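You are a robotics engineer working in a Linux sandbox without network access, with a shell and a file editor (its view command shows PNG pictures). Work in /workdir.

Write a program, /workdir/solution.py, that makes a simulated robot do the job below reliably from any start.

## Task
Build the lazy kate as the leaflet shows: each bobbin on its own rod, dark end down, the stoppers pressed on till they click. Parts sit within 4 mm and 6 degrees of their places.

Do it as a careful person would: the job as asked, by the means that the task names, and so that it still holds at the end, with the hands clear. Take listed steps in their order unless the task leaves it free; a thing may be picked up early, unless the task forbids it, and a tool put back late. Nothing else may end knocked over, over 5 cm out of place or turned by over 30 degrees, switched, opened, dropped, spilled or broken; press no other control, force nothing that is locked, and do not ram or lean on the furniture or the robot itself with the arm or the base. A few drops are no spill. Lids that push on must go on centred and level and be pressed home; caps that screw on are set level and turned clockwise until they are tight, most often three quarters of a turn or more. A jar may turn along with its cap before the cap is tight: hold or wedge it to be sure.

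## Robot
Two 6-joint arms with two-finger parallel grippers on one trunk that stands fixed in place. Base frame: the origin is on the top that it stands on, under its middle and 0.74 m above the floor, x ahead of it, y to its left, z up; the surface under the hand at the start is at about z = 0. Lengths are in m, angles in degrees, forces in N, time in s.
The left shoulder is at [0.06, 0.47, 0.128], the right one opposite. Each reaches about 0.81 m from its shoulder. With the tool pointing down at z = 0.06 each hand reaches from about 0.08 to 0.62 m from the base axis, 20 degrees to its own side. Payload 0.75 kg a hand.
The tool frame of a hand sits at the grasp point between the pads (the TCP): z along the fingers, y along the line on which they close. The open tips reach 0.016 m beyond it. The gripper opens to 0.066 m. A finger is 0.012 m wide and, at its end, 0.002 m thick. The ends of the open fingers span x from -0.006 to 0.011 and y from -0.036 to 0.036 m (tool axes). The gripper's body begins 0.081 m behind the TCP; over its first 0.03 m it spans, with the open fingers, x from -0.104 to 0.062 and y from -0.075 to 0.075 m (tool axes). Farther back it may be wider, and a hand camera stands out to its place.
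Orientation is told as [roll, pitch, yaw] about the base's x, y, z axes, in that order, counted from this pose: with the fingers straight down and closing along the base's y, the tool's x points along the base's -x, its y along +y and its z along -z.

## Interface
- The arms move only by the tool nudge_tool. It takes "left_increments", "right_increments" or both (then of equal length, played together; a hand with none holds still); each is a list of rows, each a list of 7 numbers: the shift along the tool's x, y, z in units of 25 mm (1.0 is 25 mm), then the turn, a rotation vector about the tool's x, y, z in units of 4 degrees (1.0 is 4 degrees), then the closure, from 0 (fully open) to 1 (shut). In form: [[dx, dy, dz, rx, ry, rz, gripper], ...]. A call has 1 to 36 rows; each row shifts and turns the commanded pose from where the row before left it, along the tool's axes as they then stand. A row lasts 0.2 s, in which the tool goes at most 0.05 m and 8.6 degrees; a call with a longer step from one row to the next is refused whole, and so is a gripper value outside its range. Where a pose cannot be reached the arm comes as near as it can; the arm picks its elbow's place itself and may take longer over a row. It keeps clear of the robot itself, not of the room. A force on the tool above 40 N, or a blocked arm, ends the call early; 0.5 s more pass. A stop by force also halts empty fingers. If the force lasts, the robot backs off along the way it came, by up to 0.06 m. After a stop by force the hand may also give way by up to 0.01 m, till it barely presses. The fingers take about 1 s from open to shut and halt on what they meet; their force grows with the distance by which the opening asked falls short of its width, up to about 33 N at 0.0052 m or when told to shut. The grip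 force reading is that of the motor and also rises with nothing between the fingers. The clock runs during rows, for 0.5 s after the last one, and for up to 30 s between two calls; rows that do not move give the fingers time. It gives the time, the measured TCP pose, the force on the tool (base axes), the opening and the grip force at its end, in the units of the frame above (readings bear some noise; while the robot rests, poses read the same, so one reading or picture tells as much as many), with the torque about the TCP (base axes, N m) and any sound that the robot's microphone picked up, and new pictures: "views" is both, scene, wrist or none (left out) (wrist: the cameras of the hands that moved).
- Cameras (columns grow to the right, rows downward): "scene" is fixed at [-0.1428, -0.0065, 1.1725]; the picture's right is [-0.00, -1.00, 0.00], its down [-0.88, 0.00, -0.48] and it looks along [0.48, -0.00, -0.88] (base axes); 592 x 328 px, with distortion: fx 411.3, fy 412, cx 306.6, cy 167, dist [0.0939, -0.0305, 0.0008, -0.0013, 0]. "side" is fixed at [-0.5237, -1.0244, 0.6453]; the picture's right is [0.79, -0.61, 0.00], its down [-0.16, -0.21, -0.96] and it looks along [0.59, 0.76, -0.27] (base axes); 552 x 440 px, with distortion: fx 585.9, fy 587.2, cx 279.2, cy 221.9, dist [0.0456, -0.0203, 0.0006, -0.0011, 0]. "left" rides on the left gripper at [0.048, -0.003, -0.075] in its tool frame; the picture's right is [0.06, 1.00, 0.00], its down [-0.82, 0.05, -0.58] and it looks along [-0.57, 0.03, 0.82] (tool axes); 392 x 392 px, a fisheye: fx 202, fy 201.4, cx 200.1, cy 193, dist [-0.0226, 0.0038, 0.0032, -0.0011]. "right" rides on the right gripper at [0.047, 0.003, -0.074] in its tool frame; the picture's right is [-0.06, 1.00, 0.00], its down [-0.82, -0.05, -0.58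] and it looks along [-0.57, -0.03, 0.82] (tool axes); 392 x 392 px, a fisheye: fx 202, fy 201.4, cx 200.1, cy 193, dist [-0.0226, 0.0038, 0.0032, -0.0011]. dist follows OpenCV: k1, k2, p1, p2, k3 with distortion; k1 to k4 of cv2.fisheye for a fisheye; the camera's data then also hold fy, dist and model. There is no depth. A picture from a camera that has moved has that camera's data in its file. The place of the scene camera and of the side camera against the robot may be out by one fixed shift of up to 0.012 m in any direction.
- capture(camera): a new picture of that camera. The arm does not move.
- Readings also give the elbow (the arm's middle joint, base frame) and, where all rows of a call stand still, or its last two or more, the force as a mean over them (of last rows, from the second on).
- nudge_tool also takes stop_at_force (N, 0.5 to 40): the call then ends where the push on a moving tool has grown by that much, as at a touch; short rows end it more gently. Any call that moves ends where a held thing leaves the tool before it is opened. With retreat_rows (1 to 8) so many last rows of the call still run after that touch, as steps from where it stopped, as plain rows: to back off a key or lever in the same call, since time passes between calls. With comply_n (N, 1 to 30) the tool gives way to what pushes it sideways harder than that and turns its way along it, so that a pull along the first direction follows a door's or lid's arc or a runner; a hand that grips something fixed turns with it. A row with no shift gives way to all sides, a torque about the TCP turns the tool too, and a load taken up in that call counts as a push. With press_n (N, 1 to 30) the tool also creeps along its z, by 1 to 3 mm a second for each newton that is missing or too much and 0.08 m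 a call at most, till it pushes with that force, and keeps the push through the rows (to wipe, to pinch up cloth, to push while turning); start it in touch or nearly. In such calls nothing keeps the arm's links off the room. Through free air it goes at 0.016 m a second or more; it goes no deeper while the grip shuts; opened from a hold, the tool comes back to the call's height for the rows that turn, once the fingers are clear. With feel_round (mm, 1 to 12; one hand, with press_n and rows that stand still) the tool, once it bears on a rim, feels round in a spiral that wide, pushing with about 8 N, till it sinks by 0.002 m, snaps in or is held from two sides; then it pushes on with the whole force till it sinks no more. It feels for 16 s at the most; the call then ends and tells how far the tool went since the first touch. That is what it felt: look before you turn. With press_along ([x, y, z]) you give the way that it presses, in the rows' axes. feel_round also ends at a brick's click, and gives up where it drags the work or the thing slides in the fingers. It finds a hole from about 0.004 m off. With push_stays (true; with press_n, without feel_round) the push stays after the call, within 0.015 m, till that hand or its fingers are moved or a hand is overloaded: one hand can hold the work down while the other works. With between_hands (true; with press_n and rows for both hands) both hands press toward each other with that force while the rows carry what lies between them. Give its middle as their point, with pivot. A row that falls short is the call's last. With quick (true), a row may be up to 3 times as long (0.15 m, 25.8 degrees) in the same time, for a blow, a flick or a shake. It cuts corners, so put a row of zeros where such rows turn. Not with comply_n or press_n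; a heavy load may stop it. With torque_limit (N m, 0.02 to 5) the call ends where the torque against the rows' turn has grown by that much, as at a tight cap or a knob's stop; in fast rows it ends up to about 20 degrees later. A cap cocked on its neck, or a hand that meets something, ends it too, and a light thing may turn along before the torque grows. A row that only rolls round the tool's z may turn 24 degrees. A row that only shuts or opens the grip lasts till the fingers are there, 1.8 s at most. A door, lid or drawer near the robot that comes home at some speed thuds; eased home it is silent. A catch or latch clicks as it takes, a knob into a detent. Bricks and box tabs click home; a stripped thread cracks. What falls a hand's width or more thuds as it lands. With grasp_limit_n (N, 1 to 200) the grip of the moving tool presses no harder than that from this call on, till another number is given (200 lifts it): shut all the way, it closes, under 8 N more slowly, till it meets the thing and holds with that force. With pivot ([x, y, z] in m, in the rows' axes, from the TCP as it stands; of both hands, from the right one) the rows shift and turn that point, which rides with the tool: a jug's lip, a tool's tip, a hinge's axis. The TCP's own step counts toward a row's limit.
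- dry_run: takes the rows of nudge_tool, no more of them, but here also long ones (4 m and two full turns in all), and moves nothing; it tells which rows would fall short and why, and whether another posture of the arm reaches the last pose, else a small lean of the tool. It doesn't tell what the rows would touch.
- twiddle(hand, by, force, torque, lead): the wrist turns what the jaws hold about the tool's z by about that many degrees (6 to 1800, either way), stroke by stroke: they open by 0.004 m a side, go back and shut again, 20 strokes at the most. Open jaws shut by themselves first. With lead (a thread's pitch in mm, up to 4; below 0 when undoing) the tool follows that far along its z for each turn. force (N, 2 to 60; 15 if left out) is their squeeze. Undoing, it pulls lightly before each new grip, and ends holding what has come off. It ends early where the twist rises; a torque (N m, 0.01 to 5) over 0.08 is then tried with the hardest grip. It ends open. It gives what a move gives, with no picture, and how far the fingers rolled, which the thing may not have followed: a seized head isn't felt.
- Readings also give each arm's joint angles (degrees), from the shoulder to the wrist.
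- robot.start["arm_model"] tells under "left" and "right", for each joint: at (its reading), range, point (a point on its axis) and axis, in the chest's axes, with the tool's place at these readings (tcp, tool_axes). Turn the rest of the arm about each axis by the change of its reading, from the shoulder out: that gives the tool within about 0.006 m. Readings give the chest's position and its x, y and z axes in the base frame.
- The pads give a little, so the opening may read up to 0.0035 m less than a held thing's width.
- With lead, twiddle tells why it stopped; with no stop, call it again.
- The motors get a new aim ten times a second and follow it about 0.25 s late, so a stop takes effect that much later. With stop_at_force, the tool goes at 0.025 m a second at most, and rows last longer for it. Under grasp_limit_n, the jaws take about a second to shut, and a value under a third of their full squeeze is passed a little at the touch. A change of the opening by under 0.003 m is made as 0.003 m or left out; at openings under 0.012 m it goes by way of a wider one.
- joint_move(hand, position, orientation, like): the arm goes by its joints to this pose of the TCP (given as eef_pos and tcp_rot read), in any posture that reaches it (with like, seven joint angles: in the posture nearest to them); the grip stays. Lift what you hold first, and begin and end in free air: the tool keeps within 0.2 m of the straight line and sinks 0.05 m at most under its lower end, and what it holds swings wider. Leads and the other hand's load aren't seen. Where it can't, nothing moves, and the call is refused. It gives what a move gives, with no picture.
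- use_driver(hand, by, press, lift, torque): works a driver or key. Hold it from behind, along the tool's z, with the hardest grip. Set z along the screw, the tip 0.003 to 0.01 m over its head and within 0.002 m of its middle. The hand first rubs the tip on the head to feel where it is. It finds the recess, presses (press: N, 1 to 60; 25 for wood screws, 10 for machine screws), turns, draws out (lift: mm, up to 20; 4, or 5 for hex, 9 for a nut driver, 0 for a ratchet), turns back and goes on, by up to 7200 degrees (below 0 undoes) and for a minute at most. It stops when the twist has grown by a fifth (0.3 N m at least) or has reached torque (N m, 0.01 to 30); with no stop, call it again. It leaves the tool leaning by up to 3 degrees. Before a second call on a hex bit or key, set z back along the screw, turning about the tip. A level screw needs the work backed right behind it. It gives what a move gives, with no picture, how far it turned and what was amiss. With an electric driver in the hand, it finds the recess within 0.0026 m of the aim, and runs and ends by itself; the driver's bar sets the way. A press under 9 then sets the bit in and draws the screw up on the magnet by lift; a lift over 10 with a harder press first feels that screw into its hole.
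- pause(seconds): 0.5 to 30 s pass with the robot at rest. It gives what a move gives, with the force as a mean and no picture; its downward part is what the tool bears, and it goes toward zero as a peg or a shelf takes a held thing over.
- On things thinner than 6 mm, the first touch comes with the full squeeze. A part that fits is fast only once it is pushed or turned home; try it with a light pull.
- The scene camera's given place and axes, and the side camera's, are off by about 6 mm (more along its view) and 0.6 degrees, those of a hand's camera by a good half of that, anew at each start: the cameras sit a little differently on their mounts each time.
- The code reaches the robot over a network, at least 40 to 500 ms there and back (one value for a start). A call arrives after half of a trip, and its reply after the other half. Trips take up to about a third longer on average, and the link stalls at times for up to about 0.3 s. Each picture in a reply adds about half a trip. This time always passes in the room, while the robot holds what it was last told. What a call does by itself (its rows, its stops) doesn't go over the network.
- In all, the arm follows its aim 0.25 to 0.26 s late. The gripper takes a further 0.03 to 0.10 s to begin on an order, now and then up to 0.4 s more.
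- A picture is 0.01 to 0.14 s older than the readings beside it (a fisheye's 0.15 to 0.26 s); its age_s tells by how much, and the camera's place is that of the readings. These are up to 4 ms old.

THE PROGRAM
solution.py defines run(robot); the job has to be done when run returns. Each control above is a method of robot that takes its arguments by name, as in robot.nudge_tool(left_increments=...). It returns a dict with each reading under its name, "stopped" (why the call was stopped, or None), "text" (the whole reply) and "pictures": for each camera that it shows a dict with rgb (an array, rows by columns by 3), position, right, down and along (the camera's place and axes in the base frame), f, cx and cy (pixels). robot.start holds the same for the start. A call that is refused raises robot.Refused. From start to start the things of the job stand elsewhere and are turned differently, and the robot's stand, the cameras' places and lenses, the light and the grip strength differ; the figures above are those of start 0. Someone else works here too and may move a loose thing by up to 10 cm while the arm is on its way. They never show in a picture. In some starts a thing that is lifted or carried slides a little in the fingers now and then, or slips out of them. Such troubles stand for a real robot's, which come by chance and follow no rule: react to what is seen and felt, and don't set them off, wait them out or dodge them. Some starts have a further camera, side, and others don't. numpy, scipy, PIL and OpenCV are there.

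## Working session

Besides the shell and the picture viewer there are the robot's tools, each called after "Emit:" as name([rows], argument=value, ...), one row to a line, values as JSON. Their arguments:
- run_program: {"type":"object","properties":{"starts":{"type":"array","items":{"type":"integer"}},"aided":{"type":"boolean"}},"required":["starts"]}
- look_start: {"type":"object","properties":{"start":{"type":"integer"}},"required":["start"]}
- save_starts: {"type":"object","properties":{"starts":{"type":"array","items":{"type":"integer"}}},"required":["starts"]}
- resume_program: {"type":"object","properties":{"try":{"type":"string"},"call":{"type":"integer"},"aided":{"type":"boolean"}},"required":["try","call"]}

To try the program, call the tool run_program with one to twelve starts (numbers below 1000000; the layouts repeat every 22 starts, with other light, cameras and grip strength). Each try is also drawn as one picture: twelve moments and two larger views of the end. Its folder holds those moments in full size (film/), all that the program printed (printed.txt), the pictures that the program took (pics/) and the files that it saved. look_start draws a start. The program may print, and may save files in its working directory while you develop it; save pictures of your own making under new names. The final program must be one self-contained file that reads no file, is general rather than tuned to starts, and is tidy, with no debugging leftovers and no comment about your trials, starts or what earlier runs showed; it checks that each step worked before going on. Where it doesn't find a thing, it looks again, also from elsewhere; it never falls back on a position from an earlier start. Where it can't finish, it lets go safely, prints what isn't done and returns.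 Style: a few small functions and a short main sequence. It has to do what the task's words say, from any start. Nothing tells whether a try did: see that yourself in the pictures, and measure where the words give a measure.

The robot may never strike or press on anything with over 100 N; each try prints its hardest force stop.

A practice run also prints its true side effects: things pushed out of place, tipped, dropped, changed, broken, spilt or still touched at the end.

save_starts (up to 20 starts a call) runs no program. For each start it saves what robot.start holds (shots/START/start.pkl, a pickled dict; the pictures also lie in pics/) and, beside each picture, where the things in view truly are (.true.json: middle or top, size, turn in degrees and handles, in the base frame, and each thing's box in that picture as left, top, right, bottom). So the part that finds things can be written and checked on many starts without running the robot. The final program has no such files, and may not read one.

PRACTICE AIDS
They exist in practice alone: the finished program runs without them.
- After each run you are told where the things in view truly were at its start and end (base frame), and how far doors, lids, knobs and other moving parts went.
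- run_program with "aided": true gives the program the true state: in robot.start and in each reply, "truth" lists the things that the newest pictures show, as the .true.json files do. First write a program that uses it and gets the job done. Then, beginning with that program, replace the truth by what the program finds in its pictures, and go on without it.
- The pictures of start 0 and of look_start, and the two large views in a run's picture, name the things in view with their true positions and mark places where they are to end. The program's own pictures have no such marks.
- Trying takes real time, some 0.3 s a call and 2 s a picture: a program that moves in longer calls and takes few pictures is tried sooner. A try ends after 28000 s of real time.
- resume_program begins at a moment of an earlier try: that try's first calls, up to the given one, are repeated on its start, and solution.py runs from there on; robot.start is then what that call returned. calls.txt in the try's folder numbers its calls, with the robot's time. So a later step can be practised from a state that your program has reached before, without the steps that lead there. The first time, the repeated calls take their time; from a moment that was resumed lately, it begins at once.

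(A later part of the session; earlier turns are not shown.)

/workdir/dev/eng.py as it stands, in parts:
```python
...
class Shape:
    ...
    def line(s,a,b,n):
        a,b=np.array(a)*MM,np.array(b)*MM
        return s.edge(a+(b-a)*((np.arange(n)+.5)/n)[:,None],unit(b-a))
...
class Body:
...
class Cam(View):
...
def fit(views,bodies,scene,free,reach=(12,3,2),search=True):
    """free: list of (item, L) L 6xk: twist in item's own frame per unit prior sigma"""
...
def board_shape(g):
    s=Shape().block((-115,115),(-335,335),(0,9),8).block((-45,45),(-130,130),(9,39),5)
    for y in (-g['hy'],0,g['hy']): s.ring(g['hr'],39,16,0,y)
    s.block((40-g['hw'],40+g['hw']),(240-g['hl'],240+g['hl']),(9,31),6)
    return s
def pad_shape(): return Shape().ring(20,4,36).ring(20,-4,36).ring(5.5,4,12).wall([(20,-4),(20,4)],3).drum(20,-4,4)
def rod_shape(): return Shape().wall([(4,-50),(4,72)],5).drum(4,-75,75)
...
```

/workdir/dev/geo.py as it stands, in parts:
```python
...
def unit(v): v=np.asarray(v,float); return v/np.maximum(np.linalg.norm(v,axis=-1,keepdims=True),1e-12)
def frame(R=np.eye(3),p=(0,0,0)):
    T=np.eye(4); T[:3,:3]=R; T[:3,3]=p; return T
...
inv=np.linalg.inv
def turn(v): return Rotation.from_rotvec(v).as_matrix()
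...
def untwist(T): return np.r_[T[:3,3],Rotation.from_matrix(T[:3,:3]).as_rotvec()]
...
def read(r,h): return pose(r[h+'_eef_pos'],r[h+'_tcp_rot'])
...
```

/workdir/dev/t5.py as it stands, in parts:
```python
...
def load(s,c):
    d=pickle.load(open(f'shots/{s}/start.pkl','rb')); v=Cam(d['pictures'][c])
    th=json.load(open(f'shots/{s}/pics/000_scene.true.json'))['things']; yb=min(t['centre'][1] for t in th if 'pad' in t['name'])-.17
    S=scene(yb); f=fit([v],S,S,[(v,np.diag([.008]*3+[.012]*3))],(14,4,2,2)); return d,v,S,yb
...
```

Emit:
run_program(starts=[0,7,14], aided=true)

```text
start 0: the program ran to its end; ended at 189 s after 131 calls; force stops 0; side effects: none; picture: runs/007_start0/film.png
truly, at the start (base frame, m): steel rod middle [0.365, 0.205, 0.088], turned -90.0 degrees; felt brake pad middle [0.275, 0.19, 0.021], turned -90.0 degrees; spinning bobbin middle [0.391, -0.256, 0.059], turned 178.0 degrees; steel rod middle [0.365, 0.26, 0.088], turned -90.0 degrees; felt brake pad middle [0.275, 0.258, 0.021], turned -90.0 degrees; spinning bobbin middle [0.233, -0.207, 0.059], turned 131.0 degrees; steel rod middle [0.365, 0.315, 0.088], turned -90.0 degrees; felt brake pad middle [0.275, 0.326, 0.021], turned -90.0 degrees; spinning bobbin middle [0.433, -0.123, 0.059], turned -177.0 degrees; wooden stopper middle [0.103, 0.077, 0.013], turned -178.0 degrees; wooden stopper middle [0.238, -0.106, 0.022], turned -93.0 degrees; wooden stopper middle [0.17, 0.029, 0.013], turned 54.0 degrees; napkin basket middle [0.32, -0.61, 0.025], turned -90.0 degrees; yellow t-shirt middle [0.324, 0.684, 0.039], its own corners (two of the hem, then the upper outer ends) [[0.265, 0.678, 0.006], [0.306, 0.683, 0.005], [0.361, 0.586,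 0.005], [0.278, 0.76, 0.005]], the middle of its top edge [0.417, 0.677, 0.005], 20% lying open; shirt basket middle [0.32, 0.682, 0.025], turned -90.0 degrees; button coverer lever middle [0.723, 0.64, 0.346], turned to -0.0 degrees (shut 0.0, open 75.0)
truly, at the end (base frame, m): steel rod middle [0.365, 0.205, 0.088], turned -90.0 degrees; felt brake pad middle [0.275, 0.19, 0.021], turned -90.0 degrees; spinning bobbin middle [0.391, -0.256, 0.059], turned 178.0 degrees; steel rod middle [0.365, 0.26, 0.088], turned -90.0 degrees; felt brake pad middle [0.275, 0.258, 0.021], turned -90.0 degrees; spinning bobbin middle [0.233, -0.207, 0.059], turned 131.0 degrees; steel rod middle [0.365, 0.315, 0.088], turned -90.0 degrees; felt brake pad middle [0.275, 0.326, 0.021], turned -90.0 degrees; spinning bobbin middle [0.433, -0.123, 0.059], turned -177.0 degrees; wooden stopper middle [0.103, 0.077, 0.013], turned -178.0 degrees; wooden stopper middle [0.238, -0.106, 0.022], turned -93.0 degrees; wooden stopper middle [0.17, 0.029, 0.013], turned 54.0 degrees; napkin basket middle [0.32, -0.61, 0.025], turned -90.0 degrees; yellow t-shirt middle [0.324, 0.684, 0.039], its own corners (two of the hem, then the upper outer ends) [[0.265, 0.678, 0.006], [0.306, 0.683, 0.005], [0.361, 0.586, 0.005], [0.278, 0.76, 0.005]], the middle of its top edge [0.417, 0.677, 0.005], 20% lying open; shirt basket middle [0.32, 0.682, 0.025], turned -90.0 degrees
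truly, parts that move: button coverer lever turns from 0 (shut) to 75 (open) degrees: -0 at the start, -0 to -0 on the way, -0 at the end
plain [[-1.7, -1.5, -7.7], [1.1, -0.5, -3.1], [0.9, -0.8, 2.7], [0.8, -0.2, 1.7], [-1.0, 1.4, 0.8], [0.2, 1.0, 3.5]]
plain [[0.2, 0.8, 2.0], [0.3, -0.4, 2.3], [0.3, -0.6, 1.5], [-0.2, -0.5, -0.4], [-0.3, -0.2, -1.1], [-1.2, 0.3, -1.1]]
plain [[1.0, -2.4, -9.2], [-0.4, 0.8, -0.2], [-0.6, 0.9, -0.3], [-0.6, 0.9, -0.2], [-0.6, 0.7, 0.3], [0.1, -0.4, 4.4]]
plain [[0.7, 1.2, 4.8], [1.1, -0.0, -0.5], [0.9, -0.2, -0.6], [1.2, -1.2, -1.3], [0.3, -1.4, -2.3], [0.2, -1.3, -2.3]]
dither [[-2.6, 2.4, -0.7], [0.1, 0.2, 6.6], [0.7, 0.2, 1.3], [-0.3, 0.1, 0.0], [-0.4, 0.4, -2.5], [0.9, -0.0, -0.5]]
dither [[-0.1, -1.0, 1.1], [-1.7, 0.9, -2.8], [1.9, -1.1, 4.4], [-1.0, -0.1, -2.3], [0.5, 0.4, -1.5], [-0.5, -0.5, 0.8]]
dither [[0.5, 0.5, 3.5], [-0.2, 0.7, -1.0], [-0.2, -1.0, 2.1], [0.6, 0.6, -1.7], [-0.0, -0.3, -1.7], [0.3, -0.5, 1.4]]
dither [[-1.0, -0.0, 1.8], [1.6, 0.6, -1.1], [-0.8, -0.9, -0.7], [-0.6, 0.7, -3.5], [1.4, -1.0, 2.2], [-1.6, 1.0, -3.7]]

start 7: the program ran to its end; ended at 201 s after 131 calls; force stops 0; side effects: none; picture: runs/007_start7/film.png
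truly, at the start (base frame, m): steel rod middle [0.365, 0.255, 0.088], turned -90.0 degrees; felt brake pad middle [0.275, 0.24, 0.021], turned -90.0 degrees; spinning bobbin middle [0.399, -0.316, 0.05], turned 101.0 degrees; steel rod middle [0.365, 0.31, 0.088], turned -90.0 degrees; felt brake pad middle [0.275, 0.308, 0.021], turned -90.0 degrees; spinning bobbin middle [0.238, -0.106, 0.059], turned 82.0 degrees; steel rod middle [0.365, 0.365, 0.088], turned -90.0 degrees; felt brake pad middle [0.275, 0.376, 0.021], turned -90.0 degrees; spinning bobbin middle [0.415, -0.046, 0.059], turned -170.0 degrees; wooden stopper middle [0.126, 0.143, 0.013], turned 131.0 degrees; wooden stopper middle [0.246, -0.043, 0.022], turned 43.0 degrees; wooden stopper middle [0.129, -0.013, 0.013], turned 94.0 degrees; napkin basket middle [0.32, -0.56, 0.025], turned -90.0 degrees; leaflet middle [0.529, 0.051, 0.473], turned -89.0 degrees; yellow t-shirt middle [0.324, 0.734, 0.039], its own corners (two of the hem, then the upper outer ends) [[0.265, 0.728, 0.006], [0.306, 0.733, 0.005], [0.361, 0.636, 0.005], [0.278, 0.81, 0.005]], the middle of its top edge [0.417, 0.727, 0.005], 20% lying open; lazy kate base middle [0.325, 0.07, 0.024], turned -90.0 degrees
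truly, at the end (base frame, m): steel rod middle [0.365, 0.255, 0.088], turned -90.0 degrees; felt brake pad middle [0.275, 0.24, 0.021], turned -90.0 degrees; spinning bobbin middle [0.399, -0.316, 0.05], turned 101.0 degrees; steel rod middle [0.365, 0.31, 0.088], turned -90.0 degrees; felt brake pad middle [0.275, 0.308, 0.021], turned -90.0 degrees; spinning bobbin middle [0.238, -0.106, 0.059], turned 82.0 degrees; steel rod middle [0.365, 0.365, 0.088], turned -90.0 degrees; felt brake pad middle [0.275, 0.376, 0.021], turned -90.0 degrees; spinning bobbin middle [0.415, -0.046, 0.059], turned -170.0 degrees; wooden stopper middle [0.126, 0.143, 0.013], turned 131.0 degrees; wooden stopper middle [0.246, -0.043, 0.022], turned 43.0 degrees; wooden stopper middle [0.129, -0.013, 0.013], turned 94.0 degrees; napkin basket middle [0.32, -0.56, 0.025], turned -90.0 degrees; yellow t-shirt middle [0.324, 0.734, 0.039], its own corners (two of the hem, then the upper outer ends) [[0.265, 0.728, 0.006], [0.306, 0.733, 0.005], [0.361, 0.636, 0.005], [0.278, 0.81, 0.005]], the middle of its top edge [0.417, 0.727, 0.005], 20% lying open; shirt basket middle [0.32, 0.732, 0.025], turned -90.0 degrees; lazy kate board middle [0.325, 0.07, 0.016], turned -90.0 degrees
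plain [[-0.5, -2.2, -5.0], [0.1, -2.8, -2.4], [0.5, 0.1, -0.5], [0.2, 2.4, -1.1], [1.0, 1.2, 0.3], [-0.4, 0.4, 0.5]]
plain [[-0.6, 0.7, 5.6], [-0.8, -0.6, 4.6], [-1.3, -1.2, -0.7], [0.4, -1.0, -0.1], [1.2, -0.7, -3.5], [1.0, 0.6, -4.0]]
plain [[0.1, -0.3, -1.2], [-0.0, 0.5, -1.3], [-0.1, -0.4, 0.6], [-0.1, -0.9, 0.9], [-1.4, 0.6, -0.5], [-0.8, 0.9, 1.1]]
plain [[0.8, 2.4, 2.2], [1.2, 1.5, 4.1], [-0.3, -0.8, 2.6], [-1.4, -1.7, 0.2], [-0.7, -1.2, -0.8], [0.4, -0.3, -1.1]]
dither [[1.7, 1.9, -1.4], [-0.3, -0.7, -0.1], [-0.1, 0.9, -1.5], [0.4, -0.3, -0.5], [-1.5, 0.3, -1.0], [1.1, -0.6, 0.2]]
dither [[-0.2, -0.7, 1.3], [0.1, 0.6, 0.7], [0.2, 0.0, 2.2], [-0.4, 0.5, -0.9], [0.6, 0.4, 0.4], [-0.6, -1.0, 1.8]]
dither [[-0.3, -0.0, -1.1], [0.6, 0.4, 0.6], [-0.3, 0.3, -1.1], [-0.6, -0.3, 0.9], [0.2, -0.8, -0.2], [0.5, 1.1, -3.5]]
dither [[0.2, 0.6, 2.8], [0.7, 0.2, 0.4], [-0.9, -1.3, 0.6], [0.2, -0.8, -1.1], [-0.8, -0.3, -1.7], [1.1, 1.3, -2.6]]

start 14: the program ran to its end; ended at 170 s after 131 calls; force stops 0; side effects: none; picture: runs/007_start14/film.png
truly, at the start (base frame, m): steel rod middle [0.365, 0.255, 0.088], turned -90.0 degrees; felt brake pad middle [0.275, 0.24, 0.021], turned -90.0 degrees; spinning bobbin middle [0.399, -0.224, 0.059], turned 35.0 degrees; steel rod middle [0.365, 0.31, 0.088], turned -90.0 degrees; felt brake pad middle [0.275, 0.308, 0.021], turned -90.0 degrees; spinning bobbin middle [0.282, -0.105, 0.059], turned 79.0 degrees; steel rod middle [0.365, 0.365, 0.088], turned -90.0 degrees; felt brake pad middle [0.275, 0.376, 0.021], turned -90.0 degrees; spinning bobbin middle [0.432, -0.102, 0.059], turned -117.0 degrees; wooden stopper middle [0.152, 0.118, 0.013], turned -120.0 degrees; wooden stopper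 middle [0.14, 0.021, 0.013], turned -17.0 degrees; wooden stopper middle [0.216, -0.042, 0.022], turned -156.0 degrees; napkin basket middle [0.32, -0.56, 0.025], turned -90.0 degrees; yellow t-shirt middle [0.324, 0.734, 0.039], its own corners (two of the hem, then the upper outer ends) [[0.265, 0.728, 0.006], [0.306, 0.733, 0.005], [0.361, 0.636, 0.005], [0.278, 0.81, 0.005]], the middle of its top edge [0.417, 0.727, 0.005], 20% lying open; shirt basket middle [0.32, 0.732, 0.025], turned -90.0 degrees; snap tube middle [0.67, 0.32, 0.182], turned 106.0 degrees
truly, at the end (base frame, m): steel rod middle [0.365, 0.255, 0.088], turned -90.0 degrees; felt brake pad middle [0.275, 0.24, 0.021], turned -90.0 degrees; spinning bobbin middle [0.399, -0.224, 0.059], turned 35.0 degrees; steel rod middle [0.365, 0.31, 0.088], turned -90.0 degrees; felt brake pad middle [0.275, 0.308, 0.021], turned -90.0 degrees; spinning bobbin middle [0.282, -0.105, 0.059], turned 79.0 degrees; steel rod middle [0.365, 0.365, 0.088], turned -90.0 degrees; felt brake pad middle [0.275, 0.376, 0.021], turned -90.0 degrees; spinning bobbin middle [0.432, -0.102, 0.059], turned -117.0 degrees; wooden stopper middle [0.152, 0.118, 0.013], turned -120.0 degrees; wooden stopper middle [0.14, 0.021, 0.013], turned -17.0 degrees; wooden stopper middle [0.216, -0.042, 0.022], turned -156.0 degrees; napkin basket middle [0.32, -0.56, 0.025], turned -90.0 degrees; yellow t-shirt middle [0.324, 0.734, 0.039], its own corners (two of the hem, then the upper outer ends) [[0.265, 0.728, 0.006], [0.306, 0.733, 0.005], [0.361, 0.636, 0.005], [0.278, 0.81, 0.005]], the middle of its top edge [0.417, 0.727, 0.005], 20% lying open; shirt basket middle [0.32, 0.732, 0.025], turned -90.0 degrees; snap tube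 middle [0.67, 0.32, 0.182], turned 106.0 degrees
plain [[-0.6, -1.5, -5.4], [0.1, -1.4, -4.7], [0.5, -0.5, 2.5], [1.7, -0.4, 2.3], [1.9, 0.6, 2.1], [-1.1, 1.7, 1.6]]
plain [[-1.8, 2.1, 2.6], [-1.3, -1.6, -0.5], [0.3, -0.5, -0.1], [0.8, -0.4, 0.3], [1.0, -0.5, 0.3], [1.0, -0.5, 0.3]]
plain [[0.5, -1.4, -7.8], [-0.2, 0.6, 0.2], [-0.8, 2.2, -0.4], [-0.7, 1.0, 2.7], [-1.7, 0.4, 2.5], [-0.6, -1.1, 1.8]]
plain [[0.4, 1.1, -0.5], [0.8, 0.3, -0.4], [0.9, -0.8, 0.2], [0.9, -0.8, 0.2], [0.5, -0.5, -0.1], [0.4, -0.0, -1.3]]
dither [[-3.6, 0.4, -3.8], [1.6, 0.4, 0.3], [-0.2, -1.5, 3.7], [1.4, 1.8, -0.4], [-1.7, 0.3, -0.8], [-0.2, 0.6, 0.8]]
dither [[-0.2, -0.6, 2.5], [0.2, -2.0, -0.8], [-0.9, 1.2, -4.0], [1.4, -0.7, -1.5], [-0.2, -1.0, -1.1], [0.8, 0.6, 1.3]]
dither [[-0.7, 0.9, 2.5], [-0.4, 0.3, 2.9], [0.6, 0.6, 0.9], [0.5, -1.5, -0.1], [-0.0, -0.5, -3.4], [-1.1, -0.9, -2.7]]
dither [[0.9, 1.8, 2.7], [-1.9, -0.4, 3.1], [0.1, 1.3, 0.5], [1.6, -1.1, 0.5], [-0.1, 0.9, -3.7], [0.6, -1.1, 1.2]]
```

```bash
cd /workdir; cat >> dev/eng.py <<'E'
def finger_shape(w):
    s=Shape()
    for k in (-1,1):
        for a,b,n in [((-.8,0,15.8),(8.9,0,15.8),6),((-.8,0,15.8),(-24.6,6.5,-50),24),((8.9,2.4,15.8),(18,22.3,-30),20),((7.9,4.5,-28),(11,6.2,-44),8),((11.2,7.5,-55.6),(19.2,7.5,-55.6),6)]:
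            s.line(*[(x,k*(w/2+y),z) for x,y,z in (a,b)],n)
    return s
def nominal(h):
    s=1 if h=='left' else -1
    z=unit([-.574,s*.0345,.818]); x=unit([s*.06,.9982,0]); y=unit(np.cross(z,x)); x=np.cross(y,z)
    return frame(np.c_[x,y,z],[.048,-s*.003,-.0744])
def mount(h,pic):
    v=Cam(pic); v.T=nominal(h)
    fit([v],[Body(finger_shape(66),np.eye(4))],[],[(v,np.diag([.003,.003,.005]+[.005]*3))],(26,6,2,2)); return v.T
def undark(v):
    dark=cv2.morphologyEx(((v.lab[...,0]<27)&(np.hypot(v.lab[...,1],v.lab[...,2])<6)).astype(np.uint8),cv2.MORPH_OPEN,np.ones((7,7)))
    v.open[cv2.dilate(dark,np.ones((7,7)))>0]=0
def scene(yb):
    o=np.array([0.325,yb,0])
    B=Body(board_shape(dict(hy=85,hr=6.3,hw=17,hl=73)),frame(p=o))
    return [B]+[Body(pad_shape(),frame(p=o+(-.05,y,.021))) for y in (.17,.238,.306)]+[Body(rod_shape(),frame(p=o+(.04,y,.088))) for y in (.185,.24,.295)]
def ik(T,h):
    S=np.array([.06,.47 if h=='left' else -.47,.128]); W=T[:3,3]-.2*T[:3,2]-S
    q1=np.arctan2(W[1],W[0]); r=np.hypot(W[0],W[1]); d=np.hypot(r,W[2]); L1,L2=.3059,.3
    e=np.arctan2(W[2],r); up=e+np.arccos((L1*L1+d*d-L2*L2)/(2*L1*d)); fo=e-np.arccos((L2*L2+d*d-L1*L1)/(2*L2*d))
    F=turn([0,0,q1])@turn([0,-fo,0]); M=F.T@np.c_[T[:3,2],T[:3,1],-T[:3,0]]
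    a,b,c=Rotation.from_matrix(M).as_euler('XYX')
    return np.degrees([q1,-up,up-fo,a,b,c])
E
cat > dev/t6.py <<'E'
import sys,time,os,json; sys.path.insert(0,'dev')
from eng import *
import pickle
np.set_printoptions(precision=2,suppress=True,linewidth=200)
L=pickle.load(open('runs/007_start0/log.pkl','rb'))
k=0
for e in L[1:]:
    _,r,h,C=e
    if h=='left' and not r['pictures'] and k<26:
        k+=1; a,b=ik(C,h),ik(read(r,h),h)
        if k==1: a0=a
        print(a-a0,b-a0,a-b,r['left_joint angles'])
E
python3 dev/t6.py
```

```text
[0. 0. 0. 0. 0. 0.] [-0.26  1.29  0.73 -0.27  0.35  0.05] [ 0.26 -1.29 -0.73  0.27 -0.35 -0.05] [73.2, 21.0, 0.0, 74.8, -30.5, 65.9, 61.2]
[ 0.33 -0.98  0.23 -0.24 -0.47  0.3 ] [ 0.08  0.85  0.66 -0.27  0.14  0.15] [ 0.25 -1.84 -0.43  0.03 -0.62  0.15] [72.9, 20.5, 0.0, 74.8, -30.4, 65.7, 61.1]
[ 0.32 -1.53  0.52 -0.47 -0.73  0.51] [ 0.12  0.07  0.99 -0.3  -0.58  0.16] [ 0.2  -1.59 -0.47 -0.17 -0.15  0.35] [72.9, 19.7, 0.0, 75.0, -30.4, 65.0, 61.0]
[ 0.27 -1.28  0.46 -0.66 -0.25  0.7 ] [ 0.15  0.01  1.22 -0.34 -0.66  0.2 ] [ 0.12 -1.29 -0.77 -0.32  0.41  0.5 ] [72.9, 19.7, 0.0, 75.3, -30.3, 64.9, 61.0]
[ 0.19 -0.97  0.16 -0.81  0.31  0.86] [ 0.12 -0.02  1.17 -0.88  0.    0.76] [ 0.07 -0.96 -1.01  0.07  0.31  0.09] [72.8, 19.7, 0.0, 75.2, -29.7, 65.6, 60.4]
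[ 0.14 -0.64 -0.08 -0.42  0.21  0.45] [ 0.11  0.01  0.77 -0.53  0.21  0.37] [ 0.03 -0.65 -0.85  0.11 -0.    0.08] [72.8, 19.7, 0.0, 74.8, -30.0, 65.8, 60.7]
[ 0.14  0.26 -0.85 -0.47  0.16  0.66] [ 0.16  0.66  0.05 -0.58  0.2   0.38] [-0.01 -0.4  -0.9   0.11 -0.04  0.28] [72.8, 20.4, 0.0, 74.1, -30.1, 65.8, 60.9]
[ 0.1   0.51 -0.89 -0.47  0.12  0.85] [ 0.12  0.81 -0.2  -0.55  0.17  0.38] [-0.03 -0.3  -0.69  0.09 -0.05  0.46] [72.8, 20.5, 0.0, 73.9, -30.1, 65.7, 60.8]
[ 0.09  0.61 -0.67 -0.49  0.1   1.03] [ 0.09  0.92 -0.2  -0.48  0.17  0.45] [-0.01 -0.31 -0.47 -0.01 -0.07  0.58] [72.8, 20.6, 0.0, 73.9, -30.1, 65.7, 60.6]
[ 0.1   0.6  -0.45 -0.59  0.08  1.15] [ 0.06  0.95  0.08 -0.48 -0.    0.52] [ 0.04 -0.35 -0.53 -0.12  0.08  0.63] [72.9, 20.6, 0.0, 74.2, -30.1, 65.5, 60.6]
[ 0.15  0.56 -0.51 -0.7   0.24  1.2 ] [ 0.08  0.95  0.17 -0.53 -0.01  0.6 ] [ 0.08 -0.39 -0.68 -0.16  0.24  0.6 ] [72.9, 20.6, 0.0, 74.3, -30.1, 65.5, 60.6]
[ 0.19  0.52 -0.66 -0.74  0.4   1.17] [ 0.08  1.06 -0.19 -0.97  0.6   1.23] [ 0.11 -0.54 -0.47  0.23 -0.2  -0.06] [72.9, 20.7, 0.0, 73.9, -29.7, 66.2, 60.0]
[-0.14 -0.95  1.6  -0.07 -0.49 -0.23] [-0.27  1.01  1.4  -0.24  0.12 -0.4 ] [ 0.13 -1.96  0.19  0.17 -0.62  0.17] [73.2, 20.7, 0.0, 75.4, -30.5, 65.7, 61.6]
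[-0.11 -2.38  2.25 -0.15 -0.9   0.02] [-0.27 -0.68  2.52 -0.21 -0.58 -0.31] [ 0.16 -1.71 -0.27  0.06 -0.32  0.33] [73.3, 19.0, 0.0, 76.5, -30.5, 65.1, 61.6]
[-0.08 -2.11  1.76 -0.25 -0.59  0.18] [-0.3  -0.68  2.55 -0.17 -0.55 -0.28] [ 0.21 -1.43 -0.79 -0.08 -0.04  0.46] [73.3, 19.0, 0.0, 76.5, -30.5, 65.1, 61.4]
[-0.03 -1.84  1.25 -0.39 -0.31  0.32] [-0.3  -0.69  2.53 -0.18 -0.53 -0.27] [ 0.27 -1.15 -1.29 -0.22  0.22  0.59] [73.3, 19.0, 0.0, 76.5, -30.4, 65.1, 61.4]
[ 0.02 -1.56  0.74 -0.53 -0.04  0.44] [-0.29 -0.69  2.44 -0.23 -0.51 -0.12] [ 0.31 -0.87 -1.7  -0.3   0.46  0.55] [73.3, 19.0, 0.0, 76.5, -30.4, 65.1, 61.3]
[ 0.07 -1.27  0.32 -0.61  0.2   0.4 ] [-0.23 -0.72  1.79 -0.36 -0.27 -0.03] [ 0.3  -0.55 -1.46 -0.25  0.47  0.43] [73.2, 19.0, 0.0, 75.8, -30.3, 65.3, 61.2]
[-0.06 -0.57 -0.03 -0.57  0.44  0.29] [-0.21 -0.61  1.55 -0.4  -0.17  0.07] [ 0.16  0.04 -1.57 -0.17  0.61  0.22] [73.2, 19.1, 0.0, 75.5, -30.3, 65.5, 61.1]
[-0.2   0.02 -0.14 -0.5   0.57  0.08] [-0.19  0.28  0.97 -0.59  0.36  0.02] [-0.01 -0.26 -1.1   0.09  0.21  0.06] [73.2, 19.9, 0.0, 75.1, -30.1, 65.9, 61.3]
[-0.37 -0.28  0.35 -0.23  0.17 -0.08] [-0.24  0.33  0.9  -0.56  0.43  0.05] [-0.13 -0.62 -0.55  0.33 -0.26 -0.14] [73.2, 19.9, 0.0, 75.1, -30.1, 65.9, 61.1]
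[-0.49 -0.64  0.9   0.01 -0.31 -0.29] [-0.29  0.31  1.23 -0.2  -0.18 -0.12] [-0.19 -0.95 -0.32  0.21 -0.13 -0.17] [73.3, 19.9, 0.0, 75.3, -30.4, 65.3, 61.3]
[-0.55 -0.97  1.13 -0.12 -0.17 -0.32] [-0.37  0.32  1.36 -0.26 -0.26 -0.3 ] [-0.18 -1.3  -0.23  0.15  0.09 -0.02] [73.4, 19.9, 0.0, 75.5, -30.4, 65.3, 61.5]
[-0.54 -1.32  1.22 -0.18  0.04 -0.17] [-0.38  0.3   1.4  -0.26 -0.27 -0.32] [-0.16 -1.62 -0.18  0.08  0.31  0.15] [73.4, 19.9, 0.0, 75.5, -30.4, 65.3, 61.5]
[-0.49 -1.5   1.05 -0.28  0.32  0.08] [-0.49 -0.26  1.8  -0.55  0.27  0.12] [-0.   -1.23 -0.75  0.28  0.05 -0.05] [73.5, 19.4, 0.0, 75.9, -30.1, 65.8, 61.0]
[-0.32 -1.11  0.47 -0.08  0.05 -0.12] [-0.34 -0.33  0.8  -0.32  0.3  -0.11] [ 0.02 -0.79 -0.33  0.24 -0.25 -0.01] [73.3, 19.4, 0.0, 74.8, -30.3, 66.0, 61.3]
```

```bash
cd /workdir; cat > dev/t7.py <<'E'
import sys,time,os,json; sys.path.insert(0,'dev')
from eng import *
import pickle
np.set_printoptions(precision=1,suppress=True,linewidth=200)
D={}
for s in (0,7,14):
    L=pickle.load(open(f'runs/007_start{s}/log.pkl','rb')); S=scene(L[0][2])
    M={h:mount(h,L[0][1]['pictures'][h]) for h in ('left','right')}
    for _,r,h,C in L[1:]:
        if not r['pictures']: continue
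        v=Cam(r['pictures'][h]); undark(v); v.T=read(r,h)@M[h]
        f=fit([v],S,S,[(v,np.diag([.007]*3+[.045]*3))],(30,6,2,2))
        T=v.T@inv(M[h]); D.setdefault((s,h),[]).append((read(r,h),T,C,f['match'],f['n']))
pickle.dump(D,open('dev/err.pkl','wb'))
for k,d in D.items():
    print(k)
    for R,T,C,m,n in d[:13 if k[0]==0 else 0]:
        print('  ',ik(R,k[1]).round(),(T[:3,3]-R[:3,3])*1e3,np.degrees(untwist(inv(R)@T)[3:]),'dq',ik(T,k[1])-ik(R,k[1]),round(m,2))
    E=np.array([np.r_[(T[:3,3]-R[:3,3])*1e3,np.degrees(untwist(inv(R)@T)[3:]),ik(T,k[1])-ik(R,k[1])] for R,T,C,m,n in d]); print(E.mean(0),E.std(0))
E
python3 dev/t7.py
```

```text
(0, 'left')
   [-75. -79.  96.  39.  46. -63.] [0.7 1.1 2.3] [-0.3  1.  -2.3] dq [ 0.3  0.1 -1.  -1.8  1.3 -0.4] 0.73
   [-75. -79.  97.  39.  46. -63.] [-3.9 -0.7  1.3] [ 0.1  1.6 -2. ] dq [-0.1  0.2 -1.2 -2.5  1.5  0.1] 0.72
   [-75. -79.  96.  40.  46. -63.] [4.3 1.6 3.1] [-0.5  0.7 -2.3] dq [ 0.7  0.1 -1.1 -1.4  1.  -0.4] 0.73
   [-78. -80.  86.  18.  69. -47.] [-0.   2.2  2.8] [ 0.7  1.  -1.9] dq [ 0.7 -0.4 -0.4 -1.6  0.7 -0.4] 0.69
   [-82. -81.  93.  27.  73. -80.] [0.  3.  0.7] [ 0.1  1.1 -1.7] dq [ 0.7 -0.5  0.1 -1.3  0.2 -0.6] 0.68
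   [-71. -82.  87.  25.  69. -58.] [-0.8  2.1  0.7] [ 0.3  1.  -1.7] dq [ 0.5 -0.3 -0.2 -1.3  0.5 -0.7] 0.72
   [-67. -78.  87.  14.  62. -36.] [-0.2  1.4  1.8] [ 0.6  0.8 -1.9] dq [ 0.6 -0.2 -0.3 -1.3  0.6 -0.7] 0.71
   [-67. -78.  88.  13.  62. -35.] [-3.3  0.2 -1.6] [ 1.3  1.3 -1.8] dq [ 0.5 -0.1  0.1 -2.2  0.2 -0.4] 0.71
   [-67. -77.  87.  14.  62. -36.] [0.1 2.9 1.5] [ 0.4  0.6 -1.9] dq [ 0.5 -0.4  0.  -1.   0.5 -0.9] 0.7
   [-71. -89. 103.  20.  56. -45.] [-0.1  1.6  1.7] [ 0.5  0.9 -2. ] dq [ 0.7 -0.2 -0.4 -1.6  0.6 -0.4] 0.72
   [-73. -81.  85.  14.  68. -38.] [-0.2  1.4  2.8] [ 0.8  1.  -1.9] dq [ 0.7 -0.1 -0.6 -1.6  0.8 -0.5] 0.73
   [-65. -85.  89.   6.  69. -17.] [-0.6  0.5  2.6] [ 1.   0.6 -1.9] dq [ 0.6  0.  -0.7 -1.4  0.9 -0.7] 0.73
   [-91. -86. 103.  40.  71. -91.] [0.4 3.4 0.3] [-0.4  1.  -1.9] dq [ 0.5 -0.4 -0.  -1.2  0.4 -0.8] 0.69
[-0.1  1.6  1.9  0.2  0.9 -2.   0.5 -0.2 -0.5 -1.5  0.8 -0.6] [1.8 1.4 1.6 0.5 0.3 0.3 0.3 0.2 0.5 0.3 0.5 0.2]
(0, 'right')
   [ 82. -79.  89. -33.  55.  58.] [-6.5  2.3  3.3] [-1.7 -0.2 -1.9] dq [ 0.5 -0.6  0.2  0.9 -0.9 -2.3] 0.73
   [ 83. -80.  91. -34.  55.  59.] [-9.8 -1.8 -0.8] [-1.3 -0.3 -2.2] dq [ 1.1 -1.2  1.7 -0.1 -1.1 -1. ] 0.74
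   [ 83. -79.  90. -33.  55.  58.] [-4.7  3.8  6.6] [-2.1 -0.3 -1.9] dq [ 0.  -0.6 -0.4  1.6 -1.  -3.2] 0.74
   [ 75. -86.  99. -36.  47.  56.] [-6.4  2.2  4.2] [-1.5 -0.2 -1.8] dq [ 0.5 -0.7 -0.   1.2 -0.4 -2.5] 0.72
   [ 82. -70.  80. -35.  53.  58.] [-6.2  2.1  3.9] [-1.7 -0.1 -1.8] dq [ 0.3 -0.7  0.2  1.1 -0.9 -2.4] 0.73
   [ 74. -77.  88. -16.  66.  47.] [-5.7  3.8  3.9] [-1.8 -0.4 -2.1] dq [ 0.4 -0.6  0.1  1.  -0.9 -2.3] 0.67
   [ 88. -85.  98. -38.  68.  80.] [-7.   2.2  0.8] [-1.7  0.6 -2.2] dq [ 0.6 -0.6  0.2  1.  -0.9 -2.3] 0.64
   [ 89. -86.  99. -38.  68.  81.] [-10.2   0.1   1.3] [-2.2  0.7 -0.9] dq [ 1.  -1.3  0.8  1.1 -1.  -0.8] 0.64
   [ 88. -85.  98. -38.  68.  81.] [-6.   2.8  1.7] [-1.7  0.6 -3. ] dq [ 0.4 -0.5 -0.1  1.1 -0.8 -3.4] 0.64
   [ 70. -82.  86.  -8.  62.  17.] [-4.4  2.9  5.4] [-1.3 -1.3 -2. ] dq [ 0.3 -0.8  0.2  0.8 -1.1 -2.2] 0.69
   [ 72. -63.  66. -15.  69.  41.] [-4.6  3.6  3.9] [-1.6 -0.7 -2.1] dq [ 0.3 -0.7  0.5  0.8 -1.3 -2.2] 0.77
   [ 70. -78.  92.  -5.  41.   9.] [-3.9  1.9  6.4] [-0.7 -1.6 -1.7] dq [ 0.3 -0.9  0.5  0.6 -1.2 -1.9] 0.75
   [ 78. -83.  98. -27.  60.  63.] [-6.2  2.4  2.3] [-1.8  0.1 -2. ] dq [ 0.5 -0.8  0.4  1.  -1.  -2.2] 0.64
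[-5.8  2.4  3.7 -1.6 -0.3 -2.   0.4 -0.7  0.3  1.  -0.9 -2.3] [1.6 1.5 2.1 0.4 0.7 0.4 0.2 0.2 0.5 0.3 0.4 0.6]
(7, 'left')
[-0.5  9.8 -4.2  1.6  4.9 -4.7  3.9 -0.5 -0.4 -8.3  1.5  3.3] [3.4 5.5 3.1 2.3 1.6 1.2 0.5 0.9 1.3 0.8 0.7 0.7]
(7, 'right')
[ 1.8 -1.5  1.6  0.7  0.  -1.3 -0.   0.1 -0.5 -0.4  0.9 -1.3] [1.1 1.  1.2 0.2 0.4 0.2 0.2 0.3 0.5 0.3 0.4 0.3]
(14, 'left')
[-1.2  3.5 -1.9  0.5  1.2 -5.4  0.9 -0.5  0.4 -2.2  0.1 -3.5] [2.1 1.7 1.5 0.7 0.5 0.4 0.4 0.2 0.3 0.4 0.4 0.4]
(14, 'right')
[-3.3  3.5  1.8  0.1 -0.8 -0.4  0.8  0.2 -0.4 -1.1  0.   0.7] [1.6 1.6 2.1 0.5 0.2 0.4 0.2 0.3 0.7 0.2 0.6 0.5]
```

```bash
cd /workdir; ls; ls dev runs; wc -l dev/*.py
```

```text
dev
pics
runs
sheet.py
shots
solution.py
start0
tile.py
up.py
v
dev:
__pycache__
eng.py
err.pkl
geo.py
t1.py
t2.py
t3.py
t4.py
t5.py
t6.py
t7.py

runs:
003_start20
004_start1
005_start1
006_start1
007_start0
007_start14
007_start7
  153 dev/eng.py
   55 dev/geo.py
   17 dev/t1.py
   19 dev/t2.py
   19 dev/t3.py
   50 dev/t4.py
   23 dev/t5.py
   12 dev/t6.py
   19 dev/t7.py
  367 total
```

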